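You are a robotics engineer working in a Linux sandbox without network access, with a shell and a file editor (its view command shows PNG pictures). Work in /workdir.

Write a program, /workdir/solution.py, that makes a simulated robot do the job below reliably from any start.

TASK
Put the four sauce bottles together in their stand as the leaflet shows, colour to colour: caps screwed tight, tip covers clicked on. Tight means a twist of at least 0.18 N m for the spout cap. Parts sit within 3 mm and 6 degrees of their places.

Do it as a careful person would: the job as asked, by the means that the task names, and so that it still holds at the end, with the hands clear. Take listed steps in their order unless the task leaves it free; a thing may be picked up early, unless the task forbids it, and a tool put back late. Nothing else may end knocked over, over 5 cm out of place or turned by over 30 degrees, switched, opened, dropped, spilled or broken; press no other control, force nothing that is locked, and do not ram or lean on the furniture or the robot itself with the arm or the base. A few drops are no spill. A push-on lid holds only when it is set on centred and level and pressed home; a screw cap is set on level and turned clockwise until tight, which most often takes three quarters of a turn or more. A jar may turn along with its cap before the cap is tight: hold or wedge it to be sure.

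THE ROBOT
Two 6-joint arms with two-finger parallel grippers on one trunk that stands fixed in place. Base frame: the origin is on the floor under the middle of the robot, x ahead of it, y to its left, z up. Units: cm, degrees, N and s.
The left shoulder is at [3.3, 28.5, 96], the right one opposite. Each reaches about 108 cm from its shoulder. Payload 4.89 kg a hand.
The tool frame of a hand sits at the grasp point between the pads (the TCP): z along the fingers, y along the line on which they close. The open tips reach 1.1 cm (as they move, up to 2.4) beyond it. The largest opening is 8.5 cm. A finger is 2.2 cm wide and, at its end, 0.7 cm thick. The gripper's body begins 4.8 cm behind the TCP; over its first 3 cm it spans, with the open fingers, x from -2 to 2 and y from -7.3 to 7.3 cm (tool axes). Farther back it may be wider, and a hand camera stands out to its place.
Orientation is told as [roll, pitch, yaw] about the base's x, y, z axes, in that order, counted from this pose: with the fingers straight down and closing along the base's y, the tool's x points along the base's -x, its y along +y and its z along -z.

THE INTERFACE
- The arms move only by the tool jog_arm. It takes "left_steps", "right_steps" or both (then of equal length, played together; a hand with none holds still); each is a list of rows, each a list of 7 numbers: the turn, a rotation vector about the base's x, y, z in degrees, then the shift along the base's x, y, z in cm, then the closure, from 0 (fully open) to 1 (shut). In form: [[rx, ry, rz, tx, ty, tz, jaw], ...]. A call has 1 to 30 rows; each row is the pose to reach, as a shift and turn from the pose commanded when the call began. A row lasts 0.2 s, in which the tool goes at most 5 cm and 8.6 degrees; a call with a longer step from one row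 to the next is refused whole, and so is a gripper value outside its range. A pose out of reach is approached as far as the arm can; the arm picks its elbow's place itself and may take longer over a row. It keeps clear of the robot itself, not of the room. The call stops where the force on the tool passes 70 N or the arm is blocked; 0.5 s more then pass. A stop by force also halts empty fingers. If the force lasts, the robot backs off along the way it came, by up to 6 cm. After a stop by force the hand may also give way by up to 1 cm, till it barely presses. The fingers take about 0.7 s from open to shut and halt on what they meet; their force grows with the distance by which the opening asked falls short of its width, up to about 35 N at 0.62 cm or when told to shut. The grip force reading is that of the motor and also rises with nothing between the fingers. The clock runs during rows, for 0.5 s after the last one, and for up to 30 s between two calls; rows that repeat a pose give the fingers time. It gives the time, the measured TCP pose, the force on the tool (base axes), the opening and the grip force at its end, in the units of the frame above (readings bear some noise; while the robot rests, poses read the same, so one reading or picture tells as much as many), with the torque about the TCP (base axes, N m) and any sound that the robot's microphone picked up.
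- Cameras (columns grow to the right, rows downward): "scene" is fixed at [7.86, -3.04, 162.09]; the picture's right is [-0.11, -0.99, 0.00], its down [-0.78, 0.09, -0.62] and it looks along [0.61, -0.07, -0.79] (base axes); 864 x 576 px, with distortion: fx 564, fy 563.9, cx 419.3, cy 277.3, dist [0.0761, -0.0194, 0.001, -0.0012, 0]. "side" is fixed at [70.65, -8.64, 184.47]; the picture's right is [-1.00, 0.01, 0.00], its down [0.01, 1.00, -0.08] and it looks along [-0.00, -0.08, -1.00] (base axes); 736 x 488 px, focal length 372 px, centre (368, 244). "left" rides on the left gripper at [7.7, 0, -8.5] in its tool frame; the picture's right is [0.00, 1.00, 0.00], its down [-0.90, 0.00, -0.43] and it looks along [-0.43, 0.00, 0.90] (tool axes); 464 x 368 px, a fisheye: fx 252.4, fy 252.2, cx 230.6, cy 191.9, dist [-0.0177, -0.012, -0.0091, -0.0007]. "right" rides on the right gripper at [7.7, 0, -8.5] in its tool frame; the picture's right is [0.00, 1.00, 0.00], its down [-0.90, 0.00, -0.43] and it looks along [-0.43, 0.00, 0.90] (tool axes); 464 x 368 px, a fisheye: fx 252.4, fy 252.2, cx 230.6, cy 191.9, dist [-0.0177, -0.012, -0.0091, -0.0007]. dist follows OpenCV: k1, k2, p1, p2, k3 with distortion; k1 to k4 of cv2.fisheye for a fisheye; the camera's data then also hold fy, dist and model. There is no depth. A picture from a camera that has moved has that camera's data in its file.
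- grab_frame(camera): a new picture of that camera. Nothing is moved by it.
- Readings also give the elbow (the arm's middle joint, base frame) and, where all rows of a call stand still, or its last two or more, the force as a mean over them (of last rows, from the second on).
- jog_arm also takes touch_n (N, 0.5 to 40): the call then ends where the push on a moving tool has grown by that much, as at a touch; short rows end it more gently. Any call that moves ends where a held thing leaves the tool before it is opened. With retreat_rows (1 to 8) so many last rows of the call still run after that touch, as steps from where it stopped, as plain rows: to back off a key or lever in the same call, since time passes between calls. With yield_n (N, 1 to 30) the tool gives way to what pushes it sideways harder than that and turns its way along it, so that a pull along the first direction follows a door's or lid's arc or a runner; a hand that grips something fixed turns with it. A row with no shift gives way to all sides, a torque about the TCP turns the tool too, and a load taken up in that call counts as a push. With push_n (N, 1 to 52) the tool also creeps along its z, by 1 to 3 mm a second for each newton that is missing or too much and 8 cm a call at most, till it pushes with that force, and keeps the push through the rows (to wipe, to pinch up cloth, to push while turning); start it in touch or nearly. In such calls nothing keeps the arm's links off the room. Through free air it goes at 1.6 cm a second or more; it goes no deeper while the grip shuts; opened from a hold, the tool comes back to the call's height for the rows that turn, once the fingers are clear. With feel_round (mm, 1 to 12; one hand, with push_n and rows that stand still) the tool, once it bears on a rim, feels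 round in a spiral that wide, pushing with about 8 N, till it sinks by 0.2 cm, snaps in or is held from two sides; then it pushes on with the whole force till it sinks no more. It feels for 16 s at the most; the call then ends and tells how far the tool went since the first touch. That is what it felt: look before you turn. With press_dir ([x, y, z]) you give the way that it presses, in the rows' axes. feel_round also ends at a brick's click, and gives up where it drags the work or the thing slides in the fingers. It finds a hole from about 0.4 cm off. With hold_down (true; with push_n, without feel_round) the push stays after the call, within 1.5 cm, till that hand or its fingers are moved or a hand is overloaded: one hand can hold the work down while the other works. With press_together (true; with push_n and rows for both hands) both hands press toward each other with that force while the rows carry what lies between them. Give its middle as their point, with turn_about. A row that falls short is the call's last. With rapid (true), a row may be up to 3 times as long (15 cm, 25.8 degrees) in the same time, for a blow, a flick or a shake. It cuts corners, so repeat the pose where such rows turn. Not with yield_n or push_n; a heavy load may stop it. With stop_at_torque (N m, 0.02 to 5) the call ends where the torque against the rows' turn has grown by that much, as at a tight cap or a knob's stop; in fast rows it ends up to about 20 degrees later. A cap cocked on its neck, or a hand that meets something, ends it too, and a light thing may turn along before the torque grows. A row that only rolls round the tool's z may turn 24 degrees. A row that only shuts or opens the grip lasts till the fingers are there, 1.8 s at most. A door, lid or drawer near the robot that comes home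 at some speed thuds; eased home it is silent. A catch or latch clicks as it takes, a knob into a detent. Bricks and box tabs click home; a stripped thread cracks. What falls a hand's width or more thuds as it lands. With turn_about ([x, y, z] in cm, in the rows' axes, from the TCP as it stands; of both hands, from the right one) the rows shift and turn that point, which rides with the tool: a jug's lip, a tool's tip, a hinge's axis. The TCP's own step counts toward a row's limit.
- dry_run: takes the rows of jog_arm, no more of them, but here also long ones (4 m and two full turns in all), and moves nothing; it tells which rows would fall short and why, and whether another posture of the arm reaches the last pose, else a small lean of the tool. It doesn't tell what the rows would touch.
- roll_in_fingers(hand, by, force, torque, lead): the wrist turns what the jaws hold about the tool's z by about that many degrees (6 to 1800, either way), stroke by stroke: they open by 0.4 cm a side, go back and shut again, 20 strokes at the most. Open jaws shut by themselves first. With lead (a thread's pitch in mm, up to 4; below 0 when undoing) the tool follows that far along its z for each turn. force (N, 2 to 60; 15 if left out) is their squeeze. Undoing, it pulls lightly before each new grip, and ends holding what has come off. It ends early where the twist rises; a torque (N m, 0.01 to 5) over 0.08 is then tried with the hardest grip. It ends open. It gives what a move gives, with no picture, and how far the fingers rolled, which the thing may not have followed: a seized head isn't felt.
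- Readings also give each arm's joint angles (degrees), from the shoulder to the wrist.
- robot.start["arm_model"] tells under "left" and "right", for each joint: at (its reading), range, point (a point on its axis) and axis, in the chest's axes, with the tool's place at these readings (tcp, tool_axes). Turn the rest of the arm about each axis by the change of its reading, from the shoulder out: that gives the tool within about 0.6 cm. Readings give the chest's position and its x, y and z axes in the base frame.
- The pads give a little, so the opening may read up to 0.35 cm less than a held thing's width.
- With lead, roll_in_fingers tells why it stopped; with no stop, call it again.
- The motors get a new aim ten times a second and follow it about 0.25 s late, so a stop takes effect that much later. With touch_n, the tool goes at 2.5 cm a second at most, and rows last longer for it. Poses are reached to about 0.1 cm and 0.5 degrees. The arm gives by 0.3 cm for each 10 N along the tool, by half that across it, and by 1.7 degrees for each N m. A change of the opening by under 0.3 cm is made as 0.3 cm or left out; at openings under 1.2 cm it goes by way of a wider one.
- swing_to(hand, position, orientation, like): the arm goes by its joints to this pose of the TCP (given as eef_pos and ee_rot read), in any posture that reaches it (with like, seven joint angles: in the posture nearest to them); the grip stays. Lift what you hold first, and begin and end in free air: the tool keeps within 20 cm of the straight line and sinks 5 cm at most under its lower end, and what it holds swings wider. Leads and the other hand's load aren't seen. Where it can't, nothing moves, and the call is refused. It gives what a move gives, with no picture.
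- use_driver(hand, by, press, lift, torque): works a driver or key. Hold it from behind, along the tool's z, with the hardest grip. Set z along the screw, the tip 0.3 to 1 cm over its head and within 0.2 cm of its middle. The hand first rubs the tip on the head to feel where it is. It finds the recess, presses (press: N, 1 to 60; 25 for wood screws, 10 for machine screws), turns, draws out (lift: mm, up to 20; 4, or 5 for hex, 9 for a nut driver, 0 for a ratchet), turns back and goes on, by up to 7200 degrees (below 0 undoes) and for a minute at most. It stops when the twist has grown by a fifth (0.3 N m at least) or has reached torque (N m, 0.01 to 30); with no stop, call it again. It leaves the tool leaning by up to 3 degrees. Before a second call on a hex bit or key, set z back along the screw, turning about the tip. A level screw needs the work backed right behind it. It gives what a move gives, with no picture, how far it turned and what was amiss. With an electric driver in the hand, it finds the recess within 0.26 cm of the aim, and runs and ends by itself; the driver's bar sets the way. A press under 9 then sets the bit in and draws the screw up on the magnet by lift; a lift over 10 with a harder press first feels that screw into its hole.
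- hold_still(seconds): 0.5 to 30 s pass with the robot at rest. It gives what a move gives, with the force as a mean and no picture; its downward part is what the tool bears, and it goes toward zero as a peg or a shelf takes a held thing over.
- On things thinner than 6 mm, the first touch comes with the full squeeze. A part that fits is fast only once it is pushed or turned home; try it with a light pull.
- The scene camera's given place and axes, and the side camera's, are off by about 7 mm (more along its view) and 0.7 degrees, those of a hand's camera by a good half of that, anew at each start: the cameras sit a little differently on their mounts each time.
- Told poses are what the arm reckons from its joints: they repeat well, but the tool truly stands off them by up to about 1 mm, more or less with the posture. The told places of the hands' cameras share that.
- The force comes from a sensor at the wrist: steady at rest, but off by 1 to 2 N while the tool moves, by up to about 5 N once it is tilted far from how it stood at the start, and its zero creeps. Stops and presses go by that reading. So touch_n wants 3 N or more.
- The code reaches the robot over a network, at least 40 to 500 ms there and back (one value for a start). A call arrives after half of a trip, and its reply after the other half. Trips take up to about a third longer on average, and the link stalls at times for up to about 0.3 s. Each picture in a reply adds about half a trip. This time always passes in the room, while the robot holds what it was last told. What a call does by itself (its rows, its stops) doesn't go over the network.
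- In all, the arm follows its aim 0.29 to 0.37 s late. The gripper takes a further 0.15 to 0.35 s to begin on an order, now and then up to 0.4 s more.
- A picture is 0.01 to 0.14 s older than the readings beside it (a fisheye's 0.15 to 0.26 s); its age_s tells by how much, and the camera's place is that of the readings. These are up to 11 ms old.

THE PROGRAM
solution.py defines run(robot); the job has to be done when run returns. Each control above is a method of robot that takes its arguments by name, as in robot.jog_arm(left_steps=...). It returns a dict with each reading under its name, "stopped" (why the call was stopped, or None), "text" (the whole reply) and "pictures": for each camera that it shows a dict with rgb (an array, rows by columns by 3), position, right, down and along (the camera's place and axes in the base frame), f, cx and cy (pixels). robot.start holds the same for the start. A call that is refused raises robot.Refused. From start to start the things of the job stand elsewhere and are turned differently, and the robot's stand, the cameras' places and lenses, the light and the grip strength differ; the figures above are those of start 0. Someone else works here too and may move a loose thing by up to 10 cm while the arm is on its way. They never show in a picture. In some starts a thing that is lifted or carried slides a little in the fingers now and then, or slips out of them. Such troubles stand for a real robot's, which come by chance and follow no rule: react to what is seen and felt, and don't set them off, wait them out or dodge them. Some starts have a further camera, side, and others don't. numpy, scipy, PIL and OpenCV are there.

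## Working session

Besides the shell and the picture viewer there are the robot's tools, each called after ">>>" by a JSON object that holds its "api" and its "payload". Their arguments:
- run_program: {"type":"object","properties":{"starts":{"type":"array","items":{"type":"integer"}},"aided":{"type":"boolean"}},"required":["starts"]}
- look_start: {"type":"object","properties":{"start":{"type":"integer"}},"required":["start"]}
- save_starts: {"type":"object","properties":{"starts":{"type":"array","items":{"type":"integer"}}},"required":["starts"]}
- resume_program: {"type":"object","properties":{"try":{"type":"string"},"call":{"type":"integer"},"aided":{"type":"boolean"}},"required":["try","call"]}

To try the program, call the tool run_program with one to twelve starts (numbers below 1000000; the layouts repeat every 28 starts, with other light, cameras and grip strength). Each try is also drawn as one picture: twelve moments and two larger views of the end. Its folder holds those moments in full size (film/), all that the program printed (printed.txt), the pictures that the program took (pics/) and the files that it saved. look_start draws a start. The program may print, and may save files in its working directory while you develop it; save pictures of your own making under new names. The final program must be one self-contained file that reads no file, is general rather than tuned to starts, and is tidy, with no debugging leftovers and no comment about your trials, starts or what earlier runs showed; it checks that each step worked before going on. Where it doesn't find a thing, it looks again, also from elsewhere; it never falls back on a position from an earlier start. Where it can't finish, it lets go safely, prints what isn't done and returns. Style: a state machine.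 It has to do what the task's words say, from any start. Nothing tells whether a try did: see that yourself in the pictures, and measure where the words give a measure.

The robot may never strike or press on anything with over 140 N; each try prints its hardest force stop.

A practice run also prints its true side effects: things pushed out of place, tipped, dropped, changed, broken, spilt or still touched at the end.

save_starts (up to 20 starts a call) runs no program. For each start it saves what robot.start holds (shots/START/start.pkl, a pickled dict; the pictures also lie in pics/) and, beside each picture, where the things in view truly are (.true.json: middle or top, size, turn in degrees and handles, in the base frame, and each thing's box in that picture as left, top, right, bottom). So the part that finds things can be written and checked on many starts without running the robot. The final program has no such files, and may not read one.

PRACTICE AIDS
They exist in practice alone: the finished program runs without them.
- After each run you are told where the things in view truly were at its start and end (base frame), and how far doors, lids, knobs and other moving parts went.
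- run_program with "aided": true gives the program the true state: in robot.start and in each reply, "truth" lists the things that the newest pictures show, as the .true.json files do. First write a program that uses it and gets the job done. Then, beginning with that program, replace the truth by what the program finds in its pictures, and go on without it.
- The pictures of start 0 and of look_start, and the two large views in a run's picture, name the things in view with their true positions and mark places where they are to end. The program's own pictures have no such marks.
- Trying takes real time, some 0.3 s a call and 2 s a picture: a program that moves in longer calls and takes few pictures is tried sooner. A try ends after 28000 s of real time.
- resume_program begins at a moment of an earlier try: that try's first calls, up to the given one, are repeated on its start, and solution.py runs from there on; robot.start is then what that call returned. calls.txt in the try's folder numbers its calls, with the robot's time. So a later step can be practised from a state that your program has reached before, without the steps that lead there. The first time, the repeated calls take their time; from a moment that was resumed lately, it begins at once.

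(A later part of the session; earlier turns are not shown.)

```bash
cd /workdir; cat dev/src/3_vision.py dev/src/4_survey.py
```

```text
# ------------------------------------------------------------------------------------ vision

# Straight stretches of the fully open gripper's outline (tool frame, the side y > 0), and how
# many points are taken along each.
GRIPPER_EDGES = (
    ((0.92, 4.33, 0.83), (0.94, 4.90, 0.86), 3), ((-1.13, 4.26, 1.03), (0.87, 4.25, 1.03), 5),
    ((-1.16, 4.26, -2.58), (-1.18, 4.26, 0.72), 7), ((0.68, 5.52, -0.95), (0.79, 5.50, -2.64), 4),
    ((0.73, 6.09, -3.25), (0.80, 6.52, -3.49), 3), ((1.17, 7.28, -4.47), (1.16, 7.10, -6.00), 6),
    ((1.14, 0.71, -4.98), (1.15, 1.26, -4.99), 4), ((1.08, 1.55, -5.17), (1.02, 1.56, -5.35), 2),
)
HUES = {"red": (-20, 10), "brown": (10, 35), "yellow": (35, 70), "green": (100, 162), "teal": (162, 200),
        "blue": (200, 235)}
WIDEST_VIEW = 56.0

Blob = namedtuple("Blob", "ray solid_angle border wholeness")


def sample(image, pixels):
    return map_coordinates(image, [pixels[..., 1], pixels[..., 0]], order=1, mode="nearest")


def morph(mask, operation, size):
    return cv2.morphologyEx(mask.astype(np.uint8), operation, np.ones((size, size), np.uint8)) > 0


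def borders(mask):
    return [line[:, 0] for line in cv2.findContours(mask.astype(np.uint8), cv2.RETR_EXTERNAL, cv2.CHAIN_APPROX_NONE)[0]]


def steepest(layers, spots, outward, reach):
    """Near each spot, along its outward direction: the place of the steepest edge, and that edge's step."""
    steps = span(reach, 0.25)
    profile = np.dstack([sample(layer, spots[:, None] + steps[:, None] * outward[:, None]) for layer in layers])
    rise, steps = profile[:, 6:] - profile[:, :-6], steps[3:-3]
    rise = norm(rise) if len(layers) > 1 else rise[..., 0]
    weight = np.maximum(rise - rise.max(1, keepdims=True) / 2, 0) * (np.abs(steps - steps[rise.argmax(1), None]) < 2)
    return spots + outward * (weight @ steps / (weight.sum(1) + 1e-9))[:, None], rise.max(1)


class Lens:
    """The fisheye of a hand camera, and how it truly sits on its mount."""

    def __init__(self, picture):
        self.focal = np.array([picture["f"], picture.get("fy", picture["f"])])
        self.centre = np.array([picture["cx"], picture["cy"]])
        self.bend = picture["dist"]
        self.size = np.array(picture["rgb"].shape[1::-1])
        self.mount = np.zeros(6)
        self.white = np.ones(3, np.float32)
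        pixels = np.dstack(np.meshgrid(*map(np.arange, self.size)))
        self.field = self.rays(pixels)[..., 2] > cos(radians(WIDEST_VIEW))
        self.field[[0, -1]] = self.field[:, [0, -1]] = False

    def stretch(self, angle):
        return angle * (1 + sum(k * angle ** (2 * n + 2) for n, k in enumerate(self.bend)))

    def rays(self, pixels):
        offset, angles = (pixels - self.centre) / self.focal, np.linspace(0, 1.35, 400)
        angle = np.interp(norm(offset), self.stretch(angles), angles)[..., None]
        return np.concatenate([unit(offset) * np.sin(angle), np.cos(angle)], -1)

    def project(self, points):
        """Pixels of points in the camera's own frame."""
        radius = norm(points[..., :2]) + 1e-9
        angle = np.minimum(np.arctan2(radius, points[..., 2]), 1.35)
        return self.centre + self.focal * points[..., :2] * (self.stretch(angle) / radius)[..., None]

    def project_tool(self, points, mount=None):
        """Pixels of points in the tool frame."""
        mount = self.mount if mount is None else mount
        return self.project(((points - CAMERA_PLACE) @ CAMERA_AXES - mount[:3]) @ turn(mount[3:]))

    def calibrate(self, pictures):
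        """Find the mount from the open gripper's outline, and the colour cast from grey things."""
        pixels = np.concatenate([p["rgb"][20:230:3, 60:400:3].reshape(-1, 3) for p in pictures]).astype(float)
        brightest = pixels.max(1)
        grey = pixels[(pixels.min(1) > 0.78 * brightest) & (brightest > 80) & (brightest < 240)]
        self.white = np.median(grey / grey.mean(1, keepdims=True), 0).astype(np.float32)

        image = np.max([p["rgb"].mean(-1) for p in pictures], 0)
        points, ways = [], []
        for (start, end, count), side in product(GRIPPER_EDGES, (1, -1)):
            start, end = np.multiply(start, [1, side, 1]), np.multiply(end, [1, side, 1])
            points += [start + (end - start) * (n + 0.5) / count for n in range(count)]
            ways += [(end - start) * side] * count
        points = np.array(points)
        tangents = unit(self.project_tool(points + 1e-3 * np.array(ways)) - self.project_tool(points))
        outward = tangents[:, ::-1] * [1, -1]

        def contrast(mount):
            spots = self.project_tool(points, mount)
            return (sample(image, spots + 3 * outward) - sample(image, spots - 3 * outward)).mean()

        mount = max(grid(span(1, 0.1), span(1, 0.1), span(1.2, 0.3), [0], [0], [0]), key=contrast)
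        for reach in (6, 4, 3):
            edges, steps = steepest([image], self.project_tool(points, mount), outward, reach)
            clear = (steps > 12) & (edges[:, 1] < self.size[1] - 4)

            def errors(trial):
                return np.r_[((self.project_tool(points, trial) - edges) * outward).sum(1)[clear], trial[3:] * 0.8]

            mount = least_squares(errors, mount, loss="soft_l1", f_scale=0.4).x
        self.mount = mount

    def gripper_mask(self, opening):
        """The pixels that the hand's own fingers and palm cover."""
        inner, tip = opening / 2, reach_of_tips(opening)
        pad = grid([-1.1, 0, 1.1], [inner, inner + 0.7], [tip - 0.1, tip - 2, tip - 4])
        backing = grid([-1.0, 1.0], [inner + 0.7, inner + 1.35], [tip - 0.6, tip - 2, tip - 4])
        links = np.vstack([grid([-1.9, 1.9], [inner + 0.2, inner + 1.5, inner + 3.2], [tip - 4.1]),
                           grid([-1.9, 1.9], [1.0, 4.0, 7.2], [-8.0])])
        palm = grid([-1.5, 1.5], [-3.2, -1.6, 0], [-4.8, -7.5])
        mask = np.zeros(self.size[::-1], np.uint8)
        for corners, side in product((pad, backing, links, palm), (1, -1)):
            hull = cv2.convexHull(self.project_tool(corners * [1, side, 1]).round().astype(np.int32))
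            cv2.fillConvexPoly(mask, hull, 1)
        return morph(mask, cv2.MORPH_DILATE, 3)


class View:
    """A hand camera's picture, with its pixels sorted by colour."""

    def __init__(self, picture, lens, opening):
        told = Rotation.from_matrix(np.array([picture["right"], picture["down"], picture["along"]]).T).as_matrix()
        self.lens = lens
        self.origin = picture["position"] + told @ lens.mount[:3]
        self.axes = told @ turn(lens.mount[3:])
        self.open = lens.field & ~lens.gripper_mask(opening)
        self.rgb = cv2.GaussianBlur(picture["rgb"].astype(np.float32), (0, 0), 0.6) / lens.white
        hue, saturation, value = cv2.split(cv2.cvtColor(self.rgb, cv2.COLOR_RGB2HSV))
        hue = (hue + 30) % 360 - 30
        self.layers = np.sqrt(np.moveaxis(self.rgb, -1, 0))
        self.light = np.log(self.rgb[..., 1:].mean(-1) + 12)
        self.chroma = saturation * value / 100
        self.colours, self.known_blobs = {}, {}
        for name, (low, high) in HUES.items():
            tinted = (hue >= low) & (hue < high) & self.open & (saturation > 0.16) & (self.chroma > 0.04)
            strong = morph(tinted & (saturation > 0.3) & (self.chroma > 0.09), cv2.MORPH_OPEN, 2)
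            self.colours[name] = morph(strong, cv2.MORPH_DILATE, 5) & tinted

    def project(self, points):
        return self.lens.project((points - self.origin) @ self.axes)

    def rays(self, pixels):
        return self.lens.rays(pixels) @ self.axes.T

    def under(self, mask, pixels):
        pixels = np.clip(pixels.round().astype(int), 0, self.lens.size - 1)
        return mask[pixels[..., 1], pixels[..., 0]]

    def shows(self, points, colour=None):
        """Whether points lie in the open part of the picture, and on a colour if one is given."""
        return self.under(self.colours[colour] if colour else self.open, self.project(points))

    def scale(self, point):
        """Centimetres per pixel at a point."""
        return norm(point - self.origin) / self.lens.focal[0]

    def on_level(self, rays, z):
        return self.origin + rays * ((z - self.origin[2]) / np.minimum(rays[..., 2], -0.05))[..., None]

    def blobs(self, colour):
        if colour not in self.known_blobs:
            mask = morph(morph(self.colours[colour], cv2.MORPH_CLOSE, 3), cv2.MORPH_OPEN, 3)
            self.known_blobs[colour] = [self.blob(border) for border in borders(mask)]
        return self.known_blobs[colour]

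    def blob(self, border, reach=3):
        """The blob whose border runs along the steepest edges close to a closed line of pixels."""
        free = self.under(self.open, border[:, None] + grid([-1, 0, 1], [-1, 0, 1])).all(1)
        outward = unit(np.roll(border, -2, 0) - np.roll(border, 2, 0))[:, ::-1] * [-1, 1]
        border = steepest(self.layers, border + 0.3 * outward, outward, reach)[0]
        moments = cv2.moments(border.astype(np.float32))
        middle = np.array([moments["m10"], moments["m01"]]) / max(moments["m00"], 1e-6)
        return Blob(self.rays(middle), moments["m00"] / self.lens.focal.prod(), self.rays(border[free]), free.mean())

    def silhouette(self, part):
        """The pixels that a part would cover."""
        mask = np.zeros(self.open.shape, np.uint8)
        circles = self.project(part.circles(part.shape.outline, 24)).round().astype(np.int32)
        for pair in zip(circles, circles[1:]):
            cv2.fillConvexPoly(mask, cv2.convexHull(np.vstack(pair)), 1)
        return mask


# ------------------------------------------------------------- finding things by their edges

def edge(start, end, step, count=24):
    """A pattern of point pairs along a line: the first of each is brighter and lies a step off it."""
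    points = np.linspace(start, end, count)
    return np.array([points + step, points - step])


def ring(bright, dark, count=32):
    """A pattern of point pairs on two circles."""
    ways = np.array([heading(360 * n / count) for n in range(count)])
    return np.array([ways * bright, ways * dark])


def contrast(views, pairs, layer="light", limit=9.0):
    """The mean step between the paired points of patterns (..., 2, count, 3)."""
    total = seen = 0
    for view in views:
        pixels = view.project(pairs)
        shown = view.under(view.open, pixels).all(-2)
        values = sample(getattr(view, layer), pixels)
        total = total + (np.clip(values[..., 0, :] - values[..., 1, :], -limit, limit) * shown).sum(-1)
        seen = seen + shown.sum(-1)
    return total / np.maximum(seen, 0.6 * pairs.shape[-2])


def search(pattern, score, frame, ranges, rounds=2):
    """The frame, shifted and turned within ranges of (half, step) for u, v and yaw, where a pattern scores best."""
    halves, steps = np.array(ranges, float).T
    best = np.zeros(3)
    for _ in range(rounds + 1):
        trials = best + grid(*map(span, halves, steps))
        shape = (-1,) + (1,) * (pattern.ndim - 1)
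        flat = (pattern[..., 0] + 1j * pattern[..., 1]) * np.exp(1j * np.radians(trials[:, 2])).reshape(shape)
        flat += (trials[:, 0] + 1j * trials[:, 1]).reshape(shape)
        scores = score(frame.point(np.stack(np.broadcast_arrays(flat.real, flat.imag, pattern[..., 2]), -1)))
        best = trials[scores.argmax()]
        halves, steps = np.minimum(halves, steps), steps / 3
    return Frame(frame.point([*best[:2], 0]), frame.yaw + best[2]), scores.max()


FIXED = (0, 1)
ORDERS = np.array(list(permutations(range(4))))
LABEL_UPWARD = np.array([0, sin(radians(LABEL_LEAN)), cos(radians(LABEL_LEAN))])
LABEL_SPOTS = STAND_LABELS[:, None] + np.array([[u, 0, 0] + LABEL_UPWARD * w
                                                 for u in np.linspace(-2.8, 2.8, 5) for w in (-0.6, 0.6)])


def label_cover(views, spots):
    """For the spots (..., 4, count, 3) of the stand's labels: how well each colour covers each label."""
    cover = []
    for colour in SAUCES:
        shares = [view.shows(spots, colour).mean(-1) for view in views]
        cover.append(np.sort(shares, 0)[-2:].mean(0))
    return np.stack(cover, -1)


def find_stand(views):
    """The stand's frame and the order of its colours, from the row of labels; None if it is not in view."""
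    pitch, guesses = STAND_LABELS[1, 0] - STAND_LABELS[0, 0], []
    for view in views:
        spots = [(colour, view.on_level(blob.ray, TABLE_TOP + STAND_LABELS[0, 2]))
                 for colour in SAUCES for blob in view.blobs(colour)]
        for (first, a), (second, b) in combinations(spots, 2):
            if first != second and abs(norm(a - b) - pitch) < 1.0:
                yaw = azimuth_of(b - a if np.cross(b - a, a)[2] > 0 else a - b)
                between = Frame(at_height((a + b) / 2, TABLE_TOP), yaw)
                guesses += [Frame(between.point([n * pitch, -STAND_LABELS[0, 1], 0]), yaw) for n in (-1, 0, 1)]
    if not guesses:
        return None

    def score(spots):
        return label_cover(views, spots)[..., range(4), ORDERS].mean(-1).max(-1)

    guess = guesses[score(np.array([frame.point(LABEL_SPOTS) for frame in guesses])).argmax()]
    stand = search(LABEL_SPOTS, score, guess, [(0.9, 0.3), (0.9, 0.3), (4, 2)], rounds=0)[0]
    cover = label_cover(views, stand.point(LABEL_SPOTS))[range(4), ORDERS]
    best = cover.sum(1).argmax()
    if (np.sort(cover[best])[:2] < (0.05, 0.45)).any():
        return None
    return refine_stand(views, stand), [SAUCES[n] for n in ORDERS[best]]


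def refine_stand(views, stand):
    """The stand's frame, to a fraction of a pixel, from the borders of its labels."""
    gap = 1.3 * min(view.scale(stand.origin) for view in views)
    borders = []
    for label, side in product(STAND_LABELS, (1, -1)):
        long_side = label + side * LABEL_HALF[1] * LABEL_UPWARD + [[-2.8, 0, 0], [2.8, 0, 0]]
        short_side = label + [side * LABEL_HALF[0], 0, 0] + np.outer((-0.5, 0.5), LABEL_UPWARD)
        borders += [edge(*long_side, -side * gap * unit([0, 1, 0.4]), 5), edge(*short_side, [-side * gap, 0, 0], 3)]
    return search(np.concatenate(borders, 1), lambda pairs: contrast(views, pairs, "chroma"), stand,
                  [(3.0, 0.15), (0.6, 0.15), (1.5, 0.75)])[0]


def find_table(views, stand):
    """The table's frame, at its front left corner, and its width up to the wall."""
    def score(pairs):
        return contrast(views, pairs, limit=0.5)

    front = search(edge([-35, 0, 0], [35, 0, 0], [0, 0.5, 0]), score, Frame(stand.point([0, -22, 0]), stand.yaw),
                   [FIXED, (14, 0.5), (30, 1.0)], rounds=1)[0]
    table = search(edge([0, 2, 0], [0, 45, 0], [0.5, 0, 0]), score, Frame(front.point([-44, 0, 0]), front.yaw),
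                   [(16, 0.4), FIXED, FIXED], rounds=1)[0]
    seam = np.concatenate([edge([side, 1, 0], [side, 60, 0], [side, 0, 0], 60) for side in (0.6, -0.6)], 1)
    wall = search(seam, lambda pairs: contrast(views, pairs, limit=0.1), Frame(table.point([97, 0, 0]), table.yaw),
                  [(7, 0.25), FIXED, FIXED], rounds=1)[0]
    return table, table.local(wall.origin)[0]


def find_leaflet(views, table, width):
    """The frame at the middle of the leaflet's lower edge."""
    def score(pairs):
        return contrast(views, pairs, limit=0.25)

    half, upward = LEAFLET_WIDTH / 2, np.array([0, sin(radians(LEAFLET_LEAN)), cos(radians(LEAFLET_LEAN))])
    foot = edge([-15, 0, 0], [15, 0, 0], [0, 0.35, 0], 20)
    sides = [edge([side * half, 0, 0] + upward, [side * half, 0, 0] + 10 * upward, [-side * 0.35, 0, 0], 8)
             for side in (1, -1)]
    leaflet = Frame(table.point([width / 2 - 4, 47, 0]), table.yaw)
    leaflet = search(foot, score, leaflet, [FIXED, (11, 0.35), (21, 1.5)], rounds=1)[0]
    return search(np.concatenate([foot] + sides, 1), score, leaflet, [(16, 0.35), FIXED, FIXED], rounds=1)[0]


MAP_STEP = 0.2


def table_map(room, z):
    """A lattice of points over the table, as rows and columns."""
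    columns, rows = np.meshgrid(np.arange(0, room.table_width, MAP_STEP), np.arange(0, TABLE_DEPTH, MAP_STEP))
    return room.table.point(np.dstack([columns, rows, np.full_like(rows, z - TABLE_TOP)]))


def find_trays(views, room):
    spots = table_map(room, TRAY_RIM)
    teal = sum(view.shows(spots, "teal").astype(int) for view in views)
    seen = sum(view.shows(spots).astype(int) for view in views)
    mask = morph(teal > 0.5 * seen, cv2.MORPH_OPEN, 5).astype(np.uint8)
    trays = []
    for contour in cv2.findContours(mask, cv2.RETR_EXTERNAL, cv2.CHAIN_APPROX_SIMPLE)[0]:
        middle, size, yaw = cv2.minAreaRect(contour)
        if min(size) * MAP_STEP > 12:
            frame = Frame(room.table.point([*np.multiply(middle, MAP_STEP), 0]), room.table.yaw + yaw)
            trays.append((frame, np.multiply(size, MAP_STEP / 2)))
    return trays


def ring_map(view, spots, bright, dark):
    """For each spot of a lattice: how much brighter than a dark circle the bright circles are, all round."""
    pixels = view.project(spots)
    light, reach = sample(view.light, pixels), round(max(*bright, dark) / MAP_STEP) + 1
    steps = []
    for radius in bright:
        for sector in np.split(ring(radius, dark, 36), 6, axis=1):
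            kernel = np.zeros((2 * reach + 1, 2 * reach + 1), np.float32)
            for circle, sign in zip((sector[..., :2] / MAP_STEP).round().astype(int) + reach, (1, -1)):
                np.add.at(kernel, tuple(circle.T), sign / len(circle))
            steps.append(cv2.filter2D(light, -1, kernel))
    shown = morph(view.under(view.open, pixels), cv2.MORPH_ERODE, 2 * reach - 3)
    return np.sort(steps, 0)[1] * shown


def peaks(scores, spots, least, apart):
    """The spots with the highest scores, best first."""
    found, scores = [], scores.copy()
    while scores.max() > least and len(found) < 25:
        found.append(spots[np.unravel_index(scores.argmax(), scores.shape)])
        scores[norm(spots - found[-1]) < apart] = 0
    return found


def find_seals(views, room):
    """Dark rings that lie on the ribs, the trays or the table."""
    found = []
    for floor in (RIB_TOP, TABLE_TOP + 0.3):
        spots = table_map(room, floor + SEAL_CORD)
        scores = np.sort([ring_map(view, spots, (1.2, 2.9), SEAL_RADIUS) for view in views], 0)[-2:].mean(0)
        for spot in peaks(scores * (room.to_stand(spots) > 1.5), spots, 0.17, 3.5):
            if all(norm(spot - seal.middle) > 3.5 for seal in found):
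                found.append(Part("seal", "black", spot))
    return found


def bottle_wall(view, foot, heights):
    """Pixels of the side of a standing bottle that faces a camera, a row for each height; None if not in view."""
    facing = unit((view.origin - foot) * FLAT)
    rim = np.array([foot + BOTTLE_RADIUS * facing @ turn(UP * angle) for angle in span(56, 14)])
    pixels = view.project(np.array([rim + UP * height for height in heights]))
    steep = angle_between(view.origin - foot - UP * LABEL_BAND[1], UP) < 10
    return None if steep or not view.under(view.open, pixels).all() else pixels


def label_evidence(views, foot):
    """How much darker than its body the label of a bottle that stands here is, and how well each colour covers it."""
    steps, covers = [], [np.zeros(4)]
    for view in views:
        pixels = bottle_wall(view, foot, (LABEL_BAND[0] + 0.8, LABEL_BAND[1] - 0.8, 3.0, 4.2, 11.0))
        if pixels is not None:
            pale = np.log(sample(view.rgb.min(-1), pixels) + 12).mean(1)
            steps.append(np.clip(min(pale[2:4].mean(), pale[4]) - pale[:2].mean(), 0, 0.4))
            covers.append([view.under(view.colours[colour], pixels[:2]).mean() for colour in SAUCES])
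    return sum(steps) / max(len(steps), 2), np.sort(covers, 0)[-2:].mean(0)


def find_bottles(views, room):
    """Bottles that stand outside the stand: a dark mouth in a white ring, with a label below."""
    feet = table_map(room, TABLE_TOP)
    feet[..., 2] = room.floor_under(feet)
    rings = np.array([ring_map(view, feet + UP * BOTTLE_HEIGHT, (NECK_RADIUS,), 1.15) for view in views])
    scores = rings.clip(0, 0.3).sum(0) / np.maximum((rings != 0).sum(0), 2.5) * (room.to_stand(feet) > 2)
    likely = []
    for foot in peaks(scores, feet, 0.04, 2.5):
        step, cover = label_evidence(views, foot)
        likely.append((scores[norm(feet - foot) == 0][0] * step * 10 * (cover + 0.1), foot))
    if not likely:
        return []
    fitness = np.array([fitness for fitness, _ in likely])
    return [Part("bottle", SAUCES[colour], likely[n][1] + UP * BOTTLE_HEIGHT / 2)
            for n, colour in zip(*linear_sum_assignment(np.sqrt(fitness), maximize=True)) if fitness[n, colour] > 0.02]
```

```bash
cd /workdir; cat dev/src/5_fits.py dev/src/6_arm.py
```

```text
# ----------------------------------------------------------- finding things by their colours

# For each kind: the tilts at which it comes to rest, the height of the middle of its outline over
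# its base, and the least and the most area of that outline.
RESTS = {"bottle": (0, 90), "valve": (0, 135, 180), "cap": (0, 90, 121), "cover": (90, 0, 180)}
BULK = {"bottle": 7.7, "valve": 0.7, "cap": 1.8, "cover": 0.9}
AREAS = {"bottle": (12.0, 27.0), "valve": (3.5, 14.0), "cap": (9.0, 25.0), "cover": (1.2, 4.5)}
LYING_HEIGHT = {"bottle": 3.8, "valve": 0.8, "cap": 2.0, "cover": 0.7}

Fit = namedtuple("Fit", "part cost error")


def sightings(view, room, kind, colour):
    """Spots where a picture shows a blob of a part's colour and size that no known tall thing explains."""
    spots = []
    for blob in view.blobs(colour):
        spot = view.on_level(blob.ray, TABLE_TOP + LYING_HEIGHT[kind])
        spot = view.on_level(blob.ray, room.floor_under(spot) + LYING_HEIGHT[kind])
        least, most = AREAS[kind]
        if (least < blob.solid_angle * norm(spot - view.origin) ** 2 < most and blob.wholeness > 0.75
                and room.inside_table(spot) > 0 and not room.hides(view.origin, spot)):
            spots.append(spot)
    return spots


def find_parts(views, room, kind, colour, count):
    """Up to count loose parts of a kind and colour, the ones that are seen best."""
    spots = [(spot, 1 / view.scale(spot)) for view in views for spot in sightings(view, room, kind, colour)]
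    found = []
    while spots and len(found) < count:
        places, weights = map(np.array, zip(*spots))
        near = norm(places[:, None] - places) < 1.5
        group = near[(near @ weights).argmax()]
        spot = np.average(places[group], 0, weights[group])
        spots = [entry for entry in spots if norm(entry[0] - spot) > 2.5]
        if not any(other.colour == colour and other.distance(spot[None])[0] < 0.3 for other in room.parts):
            fit = fit_resting(Part(kind, colour, spot), spot, views, room)
            if fit and fit.error < 1.2:
                found.append(fit.part)
    return found


def outlines(part, spot, views):
    """For each picture that shows a part's colour about a spot: the rays along the border of that colour."""
    sights = []
    reach = (3.4 if part.kind == "bottle" else hypot(part.shape.radius, part.shape.height - BULK[part.kind])) + 0.8
    for view in views:
        way, distance = unit(spot - view.origin), norm(spot - view.origin)
        blobs = [blob for blob in view.blobs(part.colour) if len(blob.border) > 8
                 and (norm(blob.border - way) * distance < reach).mean() > 0.3]
        if blobs:
            blob = max(blobs, key=lambda blob: blob.solid_angle)
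            rays = blob.border[norm(blob.border - way) * distance < reach]
            sights.append((view, rays[::len(rays) // 60 + 1]))
    return sights


def adjust(part, sights, expectation, inner_weight=1.0):
    """Shift and tilt a part until its outline runs along the rays, within what is expected of it."""
    first, second = across(part.axis)

    def trial(change):
        return part.moved(part.middle + change[:3], part.axis + change[3] * first + change[4] * second)

    def misses(candidate):
        pixels = [candidate.miss(view.origin, rays) / view.scale(part.middle) for view, rays in sights]
        return [np.maximum(miss, miss * inner_weight) for miss in pixels]

    def errors(change):
        candidate = trial(change - 1)
        weighted = [np.sign(miss) * np.sqrt(np.log1p(2 * miss ** 2) * 25 / max(len(miss), 25)) for miss in misses(candidate)]
        return np.concatenate(weighted + [expectation(candidate)])

    result = least_squares(errors, np.ones(5), diff_step=3e-3, max_nfev=20, ftol=1e-3,
                           x_scale=[1, 1, 1, 0.4, 0.4])
    fitted = trial(result.x - 1)
    return Fit(fitted, result.cost, np.minimum(np.abs(np.concatenate(misses(fitted))), 4).mean())


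def match(part, sights, expectation):
    """Fit a part to the border of its colour, which gloss and shade may eat into, and then to the edges next to it."""
    rough = fit = adjust(part, sights, expectation, inner_weight=0.4)
    for reach in (4, 3) if part.kind != "bottle" else ():
        edges = [(view, view.blob(border, reach).border) for view, _ in sights
                 for border in borders(view.silhouette(fit.part))]
        edges = [(view, rays[::len(rays) // 80 + 1]) for view, rays in edges if len(rays) > 8]
        if edges:
            fit = adjust(fit.part, edges, expectation)
    return Fit(fit.part, fit.cost + rough.cost, max(fit.error, rough.error))


def fit_resting(part, spot, views, room):
    """The pose of a part that rests on the table or a tray about a spot; None if no picture shows it."""
    views = sorted((view for view in views if view.shows(spot) and not room.hides(view.origin, spot, [part])),
                   key=lambda view: view.scale(spot))
    sights = outlines(part, spot, views[:3])
    if not sights:
        return None
    floor, fits = room.floor_under(spot), []
    for tilt in RESTS[part.kind]:
        def at_rest(candidate, tilt=radians(tilt)):
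            axis = sin(tilt) * unit(candidate.axis * FLAT) + cos(tilt) * UP
            return np.r_[(candidate.lowest - floor) / 0.05, (candidate.axis - axis) / 0.02]

        guesses = []
        for azimuth in range(0, 360, 20) if tilt % 180 else (0,):
            axis = sin(radians(tilt)) * heading(azimuth) + cos(radians(tilt)) * UP
            guess = part.moved(spot + axis * (part.shape.height / 2 - BULK[part.kind]), axis).resting_on(floor)
            guesses.append((sum(np.abs(guess.miss(view.origin, rays)).mean() for view, rays in sights), guess))
        fits.append(match(min(guesses, key=lambda entry: entry[0])[1], sights, at_rest))
        if tilt == 90:
            fits.append(match(fits[-1].part.moved(fits[-1].part.middle, -fits[-1].part.axis), sights, at_rest))
    best = min(fits, key=lambda fit: fit.cost)
    return best._replace(part=best.part.resting_on(floor))


def fit_expected(part, views, shift, tilt, axes=np.eye(3)):
    """The pose of a part that is expected at a place, give or take shifts and tilts along some axes."""
    def as_expected(candidate):
        return np.r_[(candidate.middle - part.middle) @ axes / shift, (candidate.axis - part.axis) @ axes / np.radians(tilt)]

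    sights = outlines(part, part.point(BULK[part.kind]), views)
    return match(part, sights, as_expected) if sights else None


# Circular edges, each (radius, 1 if it is brighter outside else -1).
MOUTH_EDGES = ((MOUTH_RADIUS, 1),)
SEAL_EDGES = ((SEAL_RADIUS + SEAL_CORD, 1), (SEAL_RADIUS - SEAL_CORD, -1))


def fit_ring(views, centre, edges, reach):
    """The centre of level circular edges, and their contrast."""
    gap = max(0.08, 1.2 * min(view.scale(centre) for view in views))
    pattern = np.concatenate([ring(radius + side * gap, radius - side * gap) for radius, side in edges], 1)
    frame, score = search(pattern, lambda pairs: contrast(views, pairs, limit=0.6), Frame(centre, 0),
                          [(reach, gap), (reach, gap), FIXED])
    return frame.origin, score


def find_mouth(views, expected):
    """The middle of a standing bottle's mouth; None if it is not about where it is expected."""
    centre, score = fit_ring(views, expected, MOUTH_EDGES, 1.0)
    return centre if score > 0.1 else None


def refit(part, views, room):
    """A loose part as close pictures show it; None if it is not there."""
    if part.kind == "seal":
        centre, score = max((fit_ring(views, at_height(part.middle, floor + SEAL_CORD), SEAL_EDGES, 1.0)
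                             for floor in (RIB_TOP, room.floor_under(part.middle))), key=lambda found: found[1])
        return part.moved(centre) if score > 0.15 else None
    if part.kind == "bottle" and part.tilt < 10:
        mouth = find_mouth(views, part.top)
        return None if mouth is None else part.moved(at_height(mouth, part.middle[2]))
    fit = fit_resting(part, part.point(BULK[part.kind]), views, room)
    return fit.part if fit and fit.error < 1.5 else None


def detect(views, room, kind, colour, count):
    """Up to count loose parts of a kind and colour that are not known yet."""
    if kind == "seal":
        found = find_seals(views, room)
    elif kind == "bottle":
        found = [bottle for bottle in find_bottles(views, room) if bottle.colour == colour]
    else:
        found = []
    found = [part for part in found if all(norm(part.middle - other.middle) > 3 for other in room.parts)]
    return found[:count] if found or kind == "seal" else find_parts(views, room, kind, colour, count)


# --------------------------------------------------------------------------- moving the arms

PARKED = {"right": Pose(np.array([30.0, -55.0, 112.0]), aim(0)), "left": Pose(np.array([30.0, 55.0, 112.0]), aim(0))}
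ROW_SHIFT, ROW_TURN, ROWS_PER_CALL = 3.5, 7.0, 20
TRAVEL_MARGIN = 1.5


class Lost(Setback):
    """The part has left the fingers."""


class Link:
    """The robot and its newest readings."""

    def __init__(self, robot):
        self.robot, self.reply = robot, robot.start

    def jog(self, **arguments):
        try:
            self.reply = self.robot.jog_arm(**arguments)
        except self.robot.Refused as refusal:
            raise Setback(f"a move was refused: {refusal}") from None

    def heard(self, sound):
        return any(line.startswith("heard") and sound in line for line in self.reply["text"].splitlines())


def line(start, goal, step=ROW_SHIFT):
    """Poses along the straight way between two poses."""
    distance, angle = start.gap(goal)
    count = int(max(distance / step, angle / ROW_TURN)) + 1
    rotation, shift = turn_vector(goal.rotation @ start.rotation.T), goal.position - start.position
    return [Pose(start.position + shift * share, turn(rotation * share) @ start.rotation)
            for share in np.arange(1, count + 1) / count]


class Arm:
    """One arm with its gripper and its camera."""

    def __init__(self, link, hand, room):
        self.link, self.hand, self.room = link, hand, room
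        self.other = self.lens = None
        self.opening = FULL_OPENING
        self.held = self.held_width = None

    def reading(self, name):
        return np.array(self.link.reply[f"{self.hand}_{name}"], float)

    @property
    def pose(self):
        rotation = Rotation.from_euler("xyz", self.reading("ee_rot"), degrees=True).as_matrix()
        return Pose(self.reading("eef_pos"), rotation @ FINGERS_DOWN)

    @property
    def width(self):
        return float(self.reading("opening"))

    @property
    def load(self):
        """The held part in the base frame."""
        return self.held.carried(*self.pose)

    def torque_about(self, axis):
        """The torque on the hand about an upright axis."""
        lever = (self.pose.position - axis) / 100
        return (self.reading("wrist_torque") + np.cross(lever, self.reading("wrist_force")))[2]

    def joints(self, pose):
        found = posture(self.hand, *pose)
        return found.joints if found else None

    # ---- room to move

    def balls(self, pose, opening, held=None):
        """The arm, the hand and what it holds as balls; None if the pose is out of reach."""
        found = posture(self.hand, *pose)
        if found is None:
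            return None
        outline = hand_balls(round(opening, 1))
        return np.vstack([found.balls, placed(np.vstack([outline, held.balls()]) if held else outline, *pose)])

    def clearance(self, poses, opening, held=None, skip=(), other=None):
        """For each pose the free distance to things and to the ground; other is the other arm as balls."""
        bodies = [self.balls(pose, opening, held) for pose in poses]
        if any(body is None for body in bodies):
            return np.full((2, len(poses)), -np.inf)
        points, radii = np.array(bodies)[..., :3], bodies[0][:, 3]
        things = self.room.to_things(points, skip)
        if other is not None:
            things = np.minimum(things, (norm(points[..., None, :] - other[:, :3]) - other[:, 3]).min(-1) - 0.7)
        return np.array([(things - radii).min(-1), (self.room.to_ground(points) - radii).min(-1)])

    def body(self):
        return self.balls(self.pose, self.width, self.held)

    def joint_path(self, poses):
        """Poses at most a row apart that lead through the given ones with even joint speeds."""
        path = []
        for start, goal in zip(poses, poses[1:]):
            first, last = self.joints(start), self.joints(goal)
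            rough = [pose_of(self.hand, joints) for joints in np.linspace(first, last, 9)]
            gaps = np.array([a.gap(b) for a, b in zip(rough, rough[1:])]).max(0) / (ROW_SHIFT, ROW_TURN)
            if gaps.max() > 1e-3:
                between = np.linspace(first, last, int(gaps.max() * 8) + 2)[1:-1]
                path += [pose_of(self.hand, joints) for joints in between] + [goal, goal]
        return path or [poses[-1]]

    def raised(self, pose, level):
        """A pose lifted until hand and load are above a level, and drawn in as far as the reach asks."""
        body = self.balls(pose, self.width, self.held)
        rise = max(level - (body[:, 2] - body[:, 3]).min(), 0)
        inward = unit((ARM_BASE[self.hand] - pose.position) * FLAT)
        candidates = (pose.shifted(UP * rise + inward * pull) for pull in np.arange(0, 25, 1.5))
        return next((candidate for candidate in candidates if self.joints(candidate) is not None), pose)

    def detours(self, start, goal):
        """Lists of poses to go by, the plainest first."""
        if norm((goal.position - start.position) * FLAT) < 7.5 and start.gap(goal)[1] < 25:
            yield []
        cruise = max([part.middle[2] + part.shape.size for part in self.room.loose] + [78.0]) + 1.5
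        for level in sorted({cruise} | {level for level in (83.0, 88.0, 93.0, 97.0, 102.0) if level > cruise}):
            yield [self.raised(start, level), self.raised(goal, level)]
        for level, back in product((cruise, 93.0, 102.0), (8.0, 16.0)):
            vias = [self.raised(start, level), self.raised(goal, level)]
            for way in (-self.room.stand.v, unit((ARM_BASE[self.hand] - goal.position) * FLAT)):
                drawn = [via.shifted(way * back) for via in vias]
                for middle in (drawn[:1], drawn[1:], drawn):
                    yield [vias[0], *middle, vias[1]]
                yield [vias[0], drawn[1], goal.shifted(way * back)]
                yield [start.shifted(way * back), drawn[0], vias[1]]

    def route(self, goal):
        """A free way to a pose; the margin may be smaller only close to its ends."""
        start = self.pose
        if self.joints(start) is None or self.joints(goal) is None:
            return line(start, goal)
        if self.room.stand is None:
            return self.joint_path([start, goal])
        opening, other = max(self.width, self.opening), self.other.body()
        for vias in self.detours(start, goal):
            if any(self.joints(via) is None for via in vias):
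                continue
            path = self.joint_path([start, *vias, goal])
            fine = [start] + [pose for a, b in zip([start] + path, path) for pose in line(a, b, 1.8)]
            free = self.clearance(fine, opening, self.held, other=other).min(0)
            run = np.cumsum([0] + [norm(b.position - a.position) for a, b in zip(fine, fine[1:])])
            needed = np.minimum(np.minimum(free[0] + 0.1 * run, free[-1] + 0.1 * (run[-1] - run)) - 0.3, TRAVEL_MARGIN)
            if np.isfinite(free).all() and (free >= needed).all():
                return path
        raise Setback(f"the {self.hand} arm has no free way")

    # ---- moves

    def jog(self, rows, **options):
        """Play rows of (turn, shift); tells why they were stopped, if they were."""
        closure = 1 - self.opening / FULL_OPENING
        steps = [[float(value) for value in (*rotation, *shift, closure)] for rotation, shift in rows]
        self.link.jog(**{f"{self.hand}_steps": steps}, **options)
        if self.held and self.width < self.held_width - 0.45:
            raise Lost(f"the {self.held} has left the fingers")
        return self.link.reply["stopped"]

    def follow(self, path, **options):
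        for first in range(0, len(path), ROWS_PER_CALL):
            position, rotation = self.pose
            stop = self.jog([(turn_vector(pose.rotation @ rotation.T), pose.position - position)
                             for pose in path[first:first + ROWS_PER_CALL]], **options)
            if stop:
                return stop
        return None

    def shift(self, offset, step=2.0, **options):
        """Move by an offset from the pose that was last commanded."""
        count = min(int(norm(offset) / step) + 1, 28)
        return self.jog([(np.zeros(3), offset * min(n / count, 1)) for n in range(1, count + 2)], **options)

    def back_off(self, offset):
        """Move clear of a contact; a stop on the way does not keep the hand there."""
        goal = self.pose.shifted(offset)
        if self.shift(offset):
            self.follow(line(self.pose, goal, 2.0))

    def glide(self, goal, touch=6.0):
        """Go straight to a pose, gently; tells whether it was reached without a touch."""
        self.follow(line(self.pose, goal, 1.5) + [goal], touch_n=touch)
        return self.pose.gap(goal)[0] < 0.3

    def settle(self, goal):
        """Go to a pose close by, as exactly as the arm can."""
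        for _ in range(2):
            distance, angle = self.pose.gap(goal)
            if distance < 0.08 and angle < 0.6:
                break
            if self.follow(line(self.pose, goal, 2.0) + [goal]):
                raise Setback(f"the {self.hand} hand met something")

    def travel(self, goal, opening=None):
        if opening is not None:
            self.opening = opening
        for _ in range(2):
            stop = self.follow(self.route(goal) + [goal])
            if stop and "held thing" not in stop:
                raise Setback(f"the {self.hand} arm was stopped on its way: {stop}")
            distance, angle = self.pose.gap(goal)
            if distance < 0.5 and angle < 2:
                return
        raise Setback(f"the {self.hand} arm did not get to its place")

    def room_to_turn(self, axis, way):
        """How far the hand can turn about an upright axis, counterclockwise if way is 1 and clockwise if it is -1."""
        start, before = self.pose, self.joints(self.pose)
        skip = [part for part in self.room.parts if norm((part.middle - axis) * FLAT) < 1]
        for angle in range(10, 330, 10):
            pose = start.turned(UP * way * angle, axis)
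            joints = self.joints(pose)
            if (joints is None or abs(joints[5]) > JOINT_RANGE[5, 1] - 6 or abs(joints - before).max() > 30
                    or self.clearance([pose], max(self.width, self.opening), skip=skip).min() < 0.1):
                break
            before = joints
        return angle - 10

    def twist(self, angle, axis, step=8.0, **options):
        """Turn about an upright axis; tells why it was stopped, if it was."""
        for part in np.diff(np.linspace(0, angle, int(abs(angle) / step / 27) + 2)):
            count = int(abs(part) / step) + 1
            pivot = [float(value) for value in (axis - self.pose.position) * FLAT]
            stop = self.jog([(UP * part * min(n / count, 1), np.zeros(3)) for n in range(1, count + 3)],
                            turn_about=pivot, **options)
            if stop:
                return stop
        return None

    def park(self):
        if self.pose.gap(PARKED[self.hand])[0] > 2:
            self.travel(PARKED[self.hand])

    def grip(self, opening):
        self.opening = opening
        self.jog([(np.zeros(3), np.zeros(3))] * 3)

    def release(self, opening):
        self.held = None
        self.grip(opening)

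    # ---- pictures

    def picture(self):
        return self.link.robot.grab_frame(camera=self.hand)["pictures"][self.hand]

    def look(self):
        return View(self.picture(), self.lens, self.width)

    def look_at(self, point, spots, skip=(), side=None):
        """Look at a point from a free place that puts it at one of some spots of the tool frame.

        If side is given, the camera is to look from that direction.
        """
        outward, now = azimuth_of(point - ARM_BASE[self.hand]), self.joints(self.pose)
        leans = [(0, 0)] + [(lean, outward + off) for lean in (15, 30, 45) for off in (0, -50, 50)]
        options = []
        for (rank, spot), (lean, toward), yaw in product(enumerate(spots), leans, range(0, 360, 30)):
            rotation = aim(yaw, lean, toward)
            pose = Pose(point - rotation @ spot, rotation)
            joints = self.joints(pose)
            if joints is not None:
                cost = rank + lean / 20 + abs(joints[5]) / 120 + (0 if now is None else abs(joints - now).max() / 200)
                cost += (angle_between(pose.eye - point, UP) if side is None
                         else angle_between((pose.eye - point) * FLAT, side)) / 25
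                options.append((cost, len(options), pose))
        for _, _, pose in sorted(options):
            if (self.clearance([pose], FULL_OPENING, self.held, other=self.other.body()).min() > TRAVEL_MARGIN
                    and not self.room.hides(pose.eye, point, skip)):
                self.travel(pose, None if self.held else max(self.opening, 6.0))
                return self.look()
        raise Setback(f"the {self.hand} hand has no place to look from")
```

```bash
cd /workdir; cat dev/src/7_plan.py
```

```text
# --------------------------------------------------------------------------- planning grasps

# Where the pads take a part: the height over its base, its width there, the opening to come with,
# how far the tips reach past that point, and by how much they close askew of straight across it.
# The first hold of each kind is the one to fit it with.
Hold = namedtuple("Hold", "height width opening depth skew", defaults=[0])
HOLDS = {
    "bottle": (Hold(12.4, 3.4, 5.5, 0.7), Hold(9.3, 5.0, 6.6, 1.2)),
    "seal": (Hold(0.25, 0.75, 1.6, 0.25),),
    "valve": (Hold(1.55, 1.2, 3.0, 0.42), Hold(0.72, 3.5, 4.8, 0.5)),
    "cap": (Hold(1.5, 4.5, 5.7, 0.9),),
    "cover": (Hold(0.95, 1.4, 2.8, 0.6), Hold(0.9, 1.8, 3.0, 0.5, 90), Hold(0.9, 2.0, 3.3, 0.5, 25),
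              Hold(0.9, 2.2, 3.4, 0.5, 55)),
}
SEAL_OFFSET = 1.88
RIGHTS_ITSELF = {"bottle": 0, "seal": 0, "valve": 25, "cap": 25, "cover": 0}  # from this tilt, when let go
MOST_LEAN, APPROACH, GROUND_GAP = 55.0, 4.5, 0.1
# Where the held part hovers for the last look: how far over the top of what it goes on, and how far beside it.
HOVER = {"bottle": (1.5, 0.0), "seal": (4.0, 3.0), "valve": (4.0, 2.5), "cap": (4.5, 2.7), "cover": (3.0, 4.5)}
TOPS = {"bottle": 3.8, "seal": 13.0, "valve": 13.0, "cap": 14.3, "cover": 17.25}  # over the cup's floor

# purpose is "fit", "raise" (stand it up on a free spot) or "move" (lay it down where it is easier to take).
Grasp = namedtuple("Grasp", "arm hold pose approach held purpose cost")
Drop = namedtuple("Drop", "pose part")


def tidied(part):
    """The part with a tilt that is within the noise of a plain one set to that."""
    for tilt in (0, 90, 180):
        if abs(part.tilt - tilt) < 7:
            return part.moved(part.middle, sin(radians(tilt)) * unit(part.axis * FLAT) + cos(radians(tilt)) * UP)
    return part


def orientations(part, hold, level):
    """Tool orientations whose pads fit a hold; level is a direction to count from for an upright part."""
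    first = unit(np.cross(part.axis, UP)) if abs(part.axis[2]) < 0.999 else level
    if hold.skew:
        closings = [turn(UP * angle) @ first for angle in {hold.skew, 180 - hold.skew, 180 + hold.skew, 360 - hold.skew}]
    else:
        closings = [turn(part.axis * angle) @ first for angle in range(0, 360, 15)]
    for closing in closings:
        if abs(closing[2]) < 0.52:
            for pitch in span(60, 7.5):
                forward = turn(closing * pitch) @ unit(closing * closing[2] - UP)
                yield np.array([np.cross(closing, forward), closing, forward]).T


def grip_pose(part, hold, rotation, to_ground, side=0):
    """The pose that has a hold's point between the pads, the fingers clear of ground and part; None if there is none."""
    point = part.point(hold.height) + rotation[:, 1] * side * SEAL_OFFSET
    tip = reach_of_tips(hold.width)
    fingers = np.vstack([hand_balls(round(hold.width + 0.3, 1)), hand_balls(hold.opening)])
    fingers = fingers[fingers[:, 2] > -4]
    for toward_corner in (0.0, 0.5) if abs(rotation[2, 0]) > 0.2 else (0.0,):
        position = point - rotation @ [-toward_corner * np.sign(rotation[2, 0]), 0, tip - hold.depth]
        for rise in np.arange(0, 0.9, 0.08):
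            pose = Pose(position + UP * rise, rotation)
            on_pad = rotation.T @ (point - pose.position)
            if abs(on_pad[0]) > 0.85 or tip - on_pad[2] < min(0.6 * hold.depth, 0.33):
                break
            balls = placed(fingers, *pose)
            if (to_ground(balls[:, :3]) - balls[:, 3]).min() >= GROUND_GAP and (
                    part.kind == "seal" or (part.distance(balls[:, :3]) - balls[:, 3]).min() >= GROUND_GAP):
                return pose
    return None


def centred(held, hold, side):
    """A part in the tool frame, as the closing pads have lined it up."""
    axis = held.axis if hold.skew else unit(held.axis * [1, 0, 1])
    point = held.point(hold.height) * [1, 0, 1] - [0, side * SEAL_OFFSET, 0]
    return held.moved(point + axis * (held.shape.height / 2 - hold.height), axis)


def strain(joints):
    """A cost for joints near the ends of their ranges."""
    spare = np.minimum(joints - JOINT_RANGE[:, 0], JOINT_RANGE[:, 1] - joints)
    return np.maximum(1 - spare / 12, 0).sum() * 1.5 + abs(joints[5]) / 200


def upright(rotation, held):
    """The nearest tool orientation in which a held part's axis points up."""
    return turn(swing(rotation @ held.axis, UP)) @ rotation


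def hover_over(held, rotation, seat):
    """The pose from which the camera sees both a held part and its seat."""
    over, beside = HOVER[held.kind]
    middle = at_height(seat.middle, CUP_FLOOR + TOPS[held.kind] + over + held.shape.height / 2)
    if rotation[2, 0] > -0.3:
        middle -= unit(rotation[:, 0] * FLAT) * beside
    return Pose(middle - rotation @ held.middle, rotation)


def plan_fitting(arm, held, sauce):
    """The orientation in which a held part goes into its seat best; None if there is none."""
    room, options = arm.room, []
    seat = room.seat(held.kind, sauce)
    for yaw in range(0, 360, 15):
        rotation = upright(aim(room.stand.yaw + yaw), held)
        final, hover = Pose(seat.middle - rotation @ held.middle, rotation), hover_over(held, rotation, seat)
        joints = [arm.joints(pose) for pose in (final, hover)]
        if all(entry is not None for entry in joints):
            off_front = angle_between((rotation[:, 0] - 2 * rotation[:, 2]) * FLAT, -room.stand.v)
            options.append((max(map(strain, joints)) + off_front / 60, yaw, final, hover))
    width = HOLDS[held.kind][0].opening
    for _, _, final, hover in sorted(options):
        if (arm.clearance([final, hover], width, skip=room.stack(sauce)).min() > 0.4
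                and arm.clearance([hover], width, held).min() > 0.8):
            return final.rotation
    return None


def free_spots(room, part):
    """Places with much room round them that the right hand reaches from straight above, the best first."""
    spots = table_map(room, TABLE_TOP)[::5, ::5]
    spots[..., 2] = room.floor_under(spots)
    free = np.minimum(room.to_things(spots + UP, [part]), room.to_steps(spots) + 1.5)
    free = np.minimum(free, room.inside_table(spots) - 1.5)
    reach = norm((spots - ARM_BASE["right"]) * FLAT)
    score = np.minimum(free, 8) + 3 - norm((spots - part.middle) * FLAT) / 40 - np.maximum(reach - 74, 0) / 8
    return peaks(score * (free > part.shape.radius + 2.2) * (reach > 48) * (reach < 86), spots, 0, 5)[:8]


def plan_drop(arm, held, hold, rotation, part, sauce, follow_up):
    """Where and how to set down a part that is held in an orientation; None if there is no good way.

    With follow_up it must be possible to take the part from there and get on with it.
    """
    for spot in free_spots(arm.room, part):
        options = []
        for yaw in range(0, 360, 20):
            turned = turn(UP * yaw) @ rotation
            pose = Pose(spot - turned @ held.middle, turned)
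            body = placed(np.vstack([hand_balls(hold.opening), hand_balls(round(hold.width, 1)), held.balls()]), *pose)
            pose = pose.shifted(UP * (spot[2] + GROUND_GAP - (body[:, 2] - body[:, 3]).min()))
            joints = arm.joints(pose)
            if joints is not None:
                top_end = (turned @ held.axis) * FLAT
                options.append((strain(joints) - top_end @ unit(ARM_BASE["right"] - spot), yaw, pose))
        tried = 0
        for _, _, pose in sorted(options):
            things, ground = arm.clearance([pose, pose.shifted(UP * APPROACH)], hold.opening, held, [part]).min(1)
            if things < 1.0 or ground < 0:
                continue
            lying = held.carried(*pose)
            if lying.tilt <= RIGHTS_ITSELF[part.kind] + 1:
                lying = lying.moved(lying.point(0) + UP * lying.shape.height / 2, UP)
            lying = lying.resting_on(spot[2])
            if not follow_up or plan_grasp([arm if arm.hand == "right" else arm.other], lying, sauce, part):
                return Drop(pose, lying)
            tried += 1
            if tried == 3:
                break
    return None


def drop_rotation(grasp_rotation, held, purpose):
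    """The orientation, apart from its yaw, in which a held part is set down."""
    if purpose == "move":
        return grasp_rotation
    rotation = upright(FINGERS_DOWN, held)
    excess = max(angle_between(rotation[:, 2], -UP) - MOST_LEAN, 0)
    return turn(unit(np.cross(rotation[:, 2], -UP)) * excess) @ rotation


def purposes(part, hold, rotation):
    """What a grasp can be good for, with a cost for each."""
    slant = angle_between(rotation[:, 2], -part.axis)
    if hold == HOLDS[part.kind][0] and slant <= (MOST_LEAN if part.kind == "cover" else 1):
        yield "fit", (slant / 40) ** 2 + (1.5 if rotation[:, 0] @ part.axis < -0.2 else 0)
    if not hold.skew:
        if slant <= MOST_LEAN + RIGHTS_ITSELF[part.kind]:
            yield "raise", 6 + (min(slant, MOST_LEAN) / 40) ** 2 + max(slant - MOST_LEAN, 0) / 10
        elif part.tilt > 150 and slant - MOST_LEAN < 100:
            yield "raise", 8 + slant / 20
    if part.tilt > 10:
        yield "move", 14


def plan_grasp(arms, part, sauce, instead_of=None):
    """The best way to take a part; None if there is none.

    instead_of is the part's present self when this looks ahead to a place where it is to be laid.
    """
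    room, skip, part = arms[0].room, [part, instead_of], tidied(part)
    options = []
    for rank, hold in enumerate(HOLDS[part.kind]):
        for rotation in orientations(part, hold, room.table.v):
            cost = 2 * rank + (angle_between(rotation[:, 2], -UP) / 40) ** 2 + 6 * abs(rotation[2, 1])
            if part.kind == "seal":
                cost += 3 * abs(rotation[:, 1] @ room.table.u)
            for (purpose, extra), arm, side in product(purposes(part, hold, rotation), arms,
                                                       (1, -1) if part.kind == "seal" else (0,)):
                if purpose != "move" or not instead_of:
                    total = cost + extra + (2 if arm.hand == "left" else 0)
                    options.append((total, len(options), arm, hold, rotation, side, purpose))
    best = None
    for cost, _, arm, hold, rotation, side, purpose in sorted(options):
        if best and cost >= best.cost:
            break
        if arm.joints(Pose(part.point(hold.height) - rotation[:, 2] * 1.5, rotation)) is None:
            continue
        pose = grip_pose(part, hold, rotation, room.to_ground, side)
        if pose is None:
            continue
        approach = pose.shifted(APPROACH * unit(UP - rotation[:, 2]))
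        things, ground = arm.clearance(line(approach, pose, 1.2) + [approach], hold.opening, skip=skip).min(1)
        if things < 0.15 or ground < 0.05:
            continue
        now = arm.joints(arm.pose)
        cost += 3 * max(1.2 - things, 0) + max(strain(arm.joints(entry)) for entry in (pose, approach))
        cost += 0 if now is None else abs(arm.joints(approach) - now).max() / 150
        if best and cost >= best.cost:
            continue
        held = centred(part.relative_to(*pose), hold, side)
        if purpose == "fit":
            possible = plan_fitting(arm, held, sauce) is not None
        else:
            possible = plan_drop(arm, held, hold, drop_rotation(rotation, held, purpose), instead_of or skip[0], sauce,
                                 follow_up=purpose == "move")
        if possible:
            best = Grasp(arm, hold, pose, approach, held, purpose, cost)
    return best


# The hand that holds a bottle comes from the front, leaning over its camera; the other twists the cap from above.
BODY_HEIGHT, BODY_OPENING, BODY_GRIP, STROKE = 79.8, 5.8, 4.6, 60.0
Teamwork = namedtuple("Teamwork", "holder body before twister skirt above")


def plan_tightening(arms, sauce):
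    """How one hand can hold a bottle while the other twists its cap; None if they cannot."""
    room, hold = arms[0].room, HOLDS["cap"][0]
    cap, stack = room.seat("cap", sauce), room.stack(sauce)
    for holder, twister in (arms, arms[::-1]):
        for lean, depth in product((62, 68, 56), (1.2, 1.5)):
            rotation = aim(room.stand.yaw + 90, lean, room.stand.yaw + 90)
            body = Pose(at_height(cap.middle, BODY_HEIGHT) - room.stand.v * depth, rotation)
            before = body.shifted(-7 * rotation[:, 2])
            if holder.clearance(line(before, body, 1.5) + [before], BODY_OPENING, skip=stack).min() < 0.1:
                continue
            outward, options = azimuth_of(cap.middle - ARM_BASE[twister.hand]), []
            for slant, off, flip in product(range(0, 41, 5), range(0, 360, 15), (0, 180)):
                rotation = aim(outward + off + flip, slant, outward + off)
                skirt = Pose(cap.point(hold.height) - rotation[:, 2] * (reach_of_tips(hold.width) - hold.depth), rotation)
                poses = [skirt.turned(-UP * angle, cap.middle) for angle in np.linspace(0, STROKE + 15, 6)]
                poses += [pose.shifted(UP * 6) for pose in poses[::5]]
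                joints = [twister.joints(pose) for pose in poses]
                if all(entry is not None for entry in joints) and np.abs(np.diff(joints[:6], axis=0)).max() < 40:
                    options.append((slant / 15 + max(map(strain, joints)), len(options), poses))
            for _, _, poses in sorted(options):
                if twister.clearance(poses, hold.opening, skip=stack, other=holder.balls(body, BODY_OPENING)).min() > 0.2:
                    return Teamwork(holder, body, before, twister, poses[0], poses[6])
    return None
```

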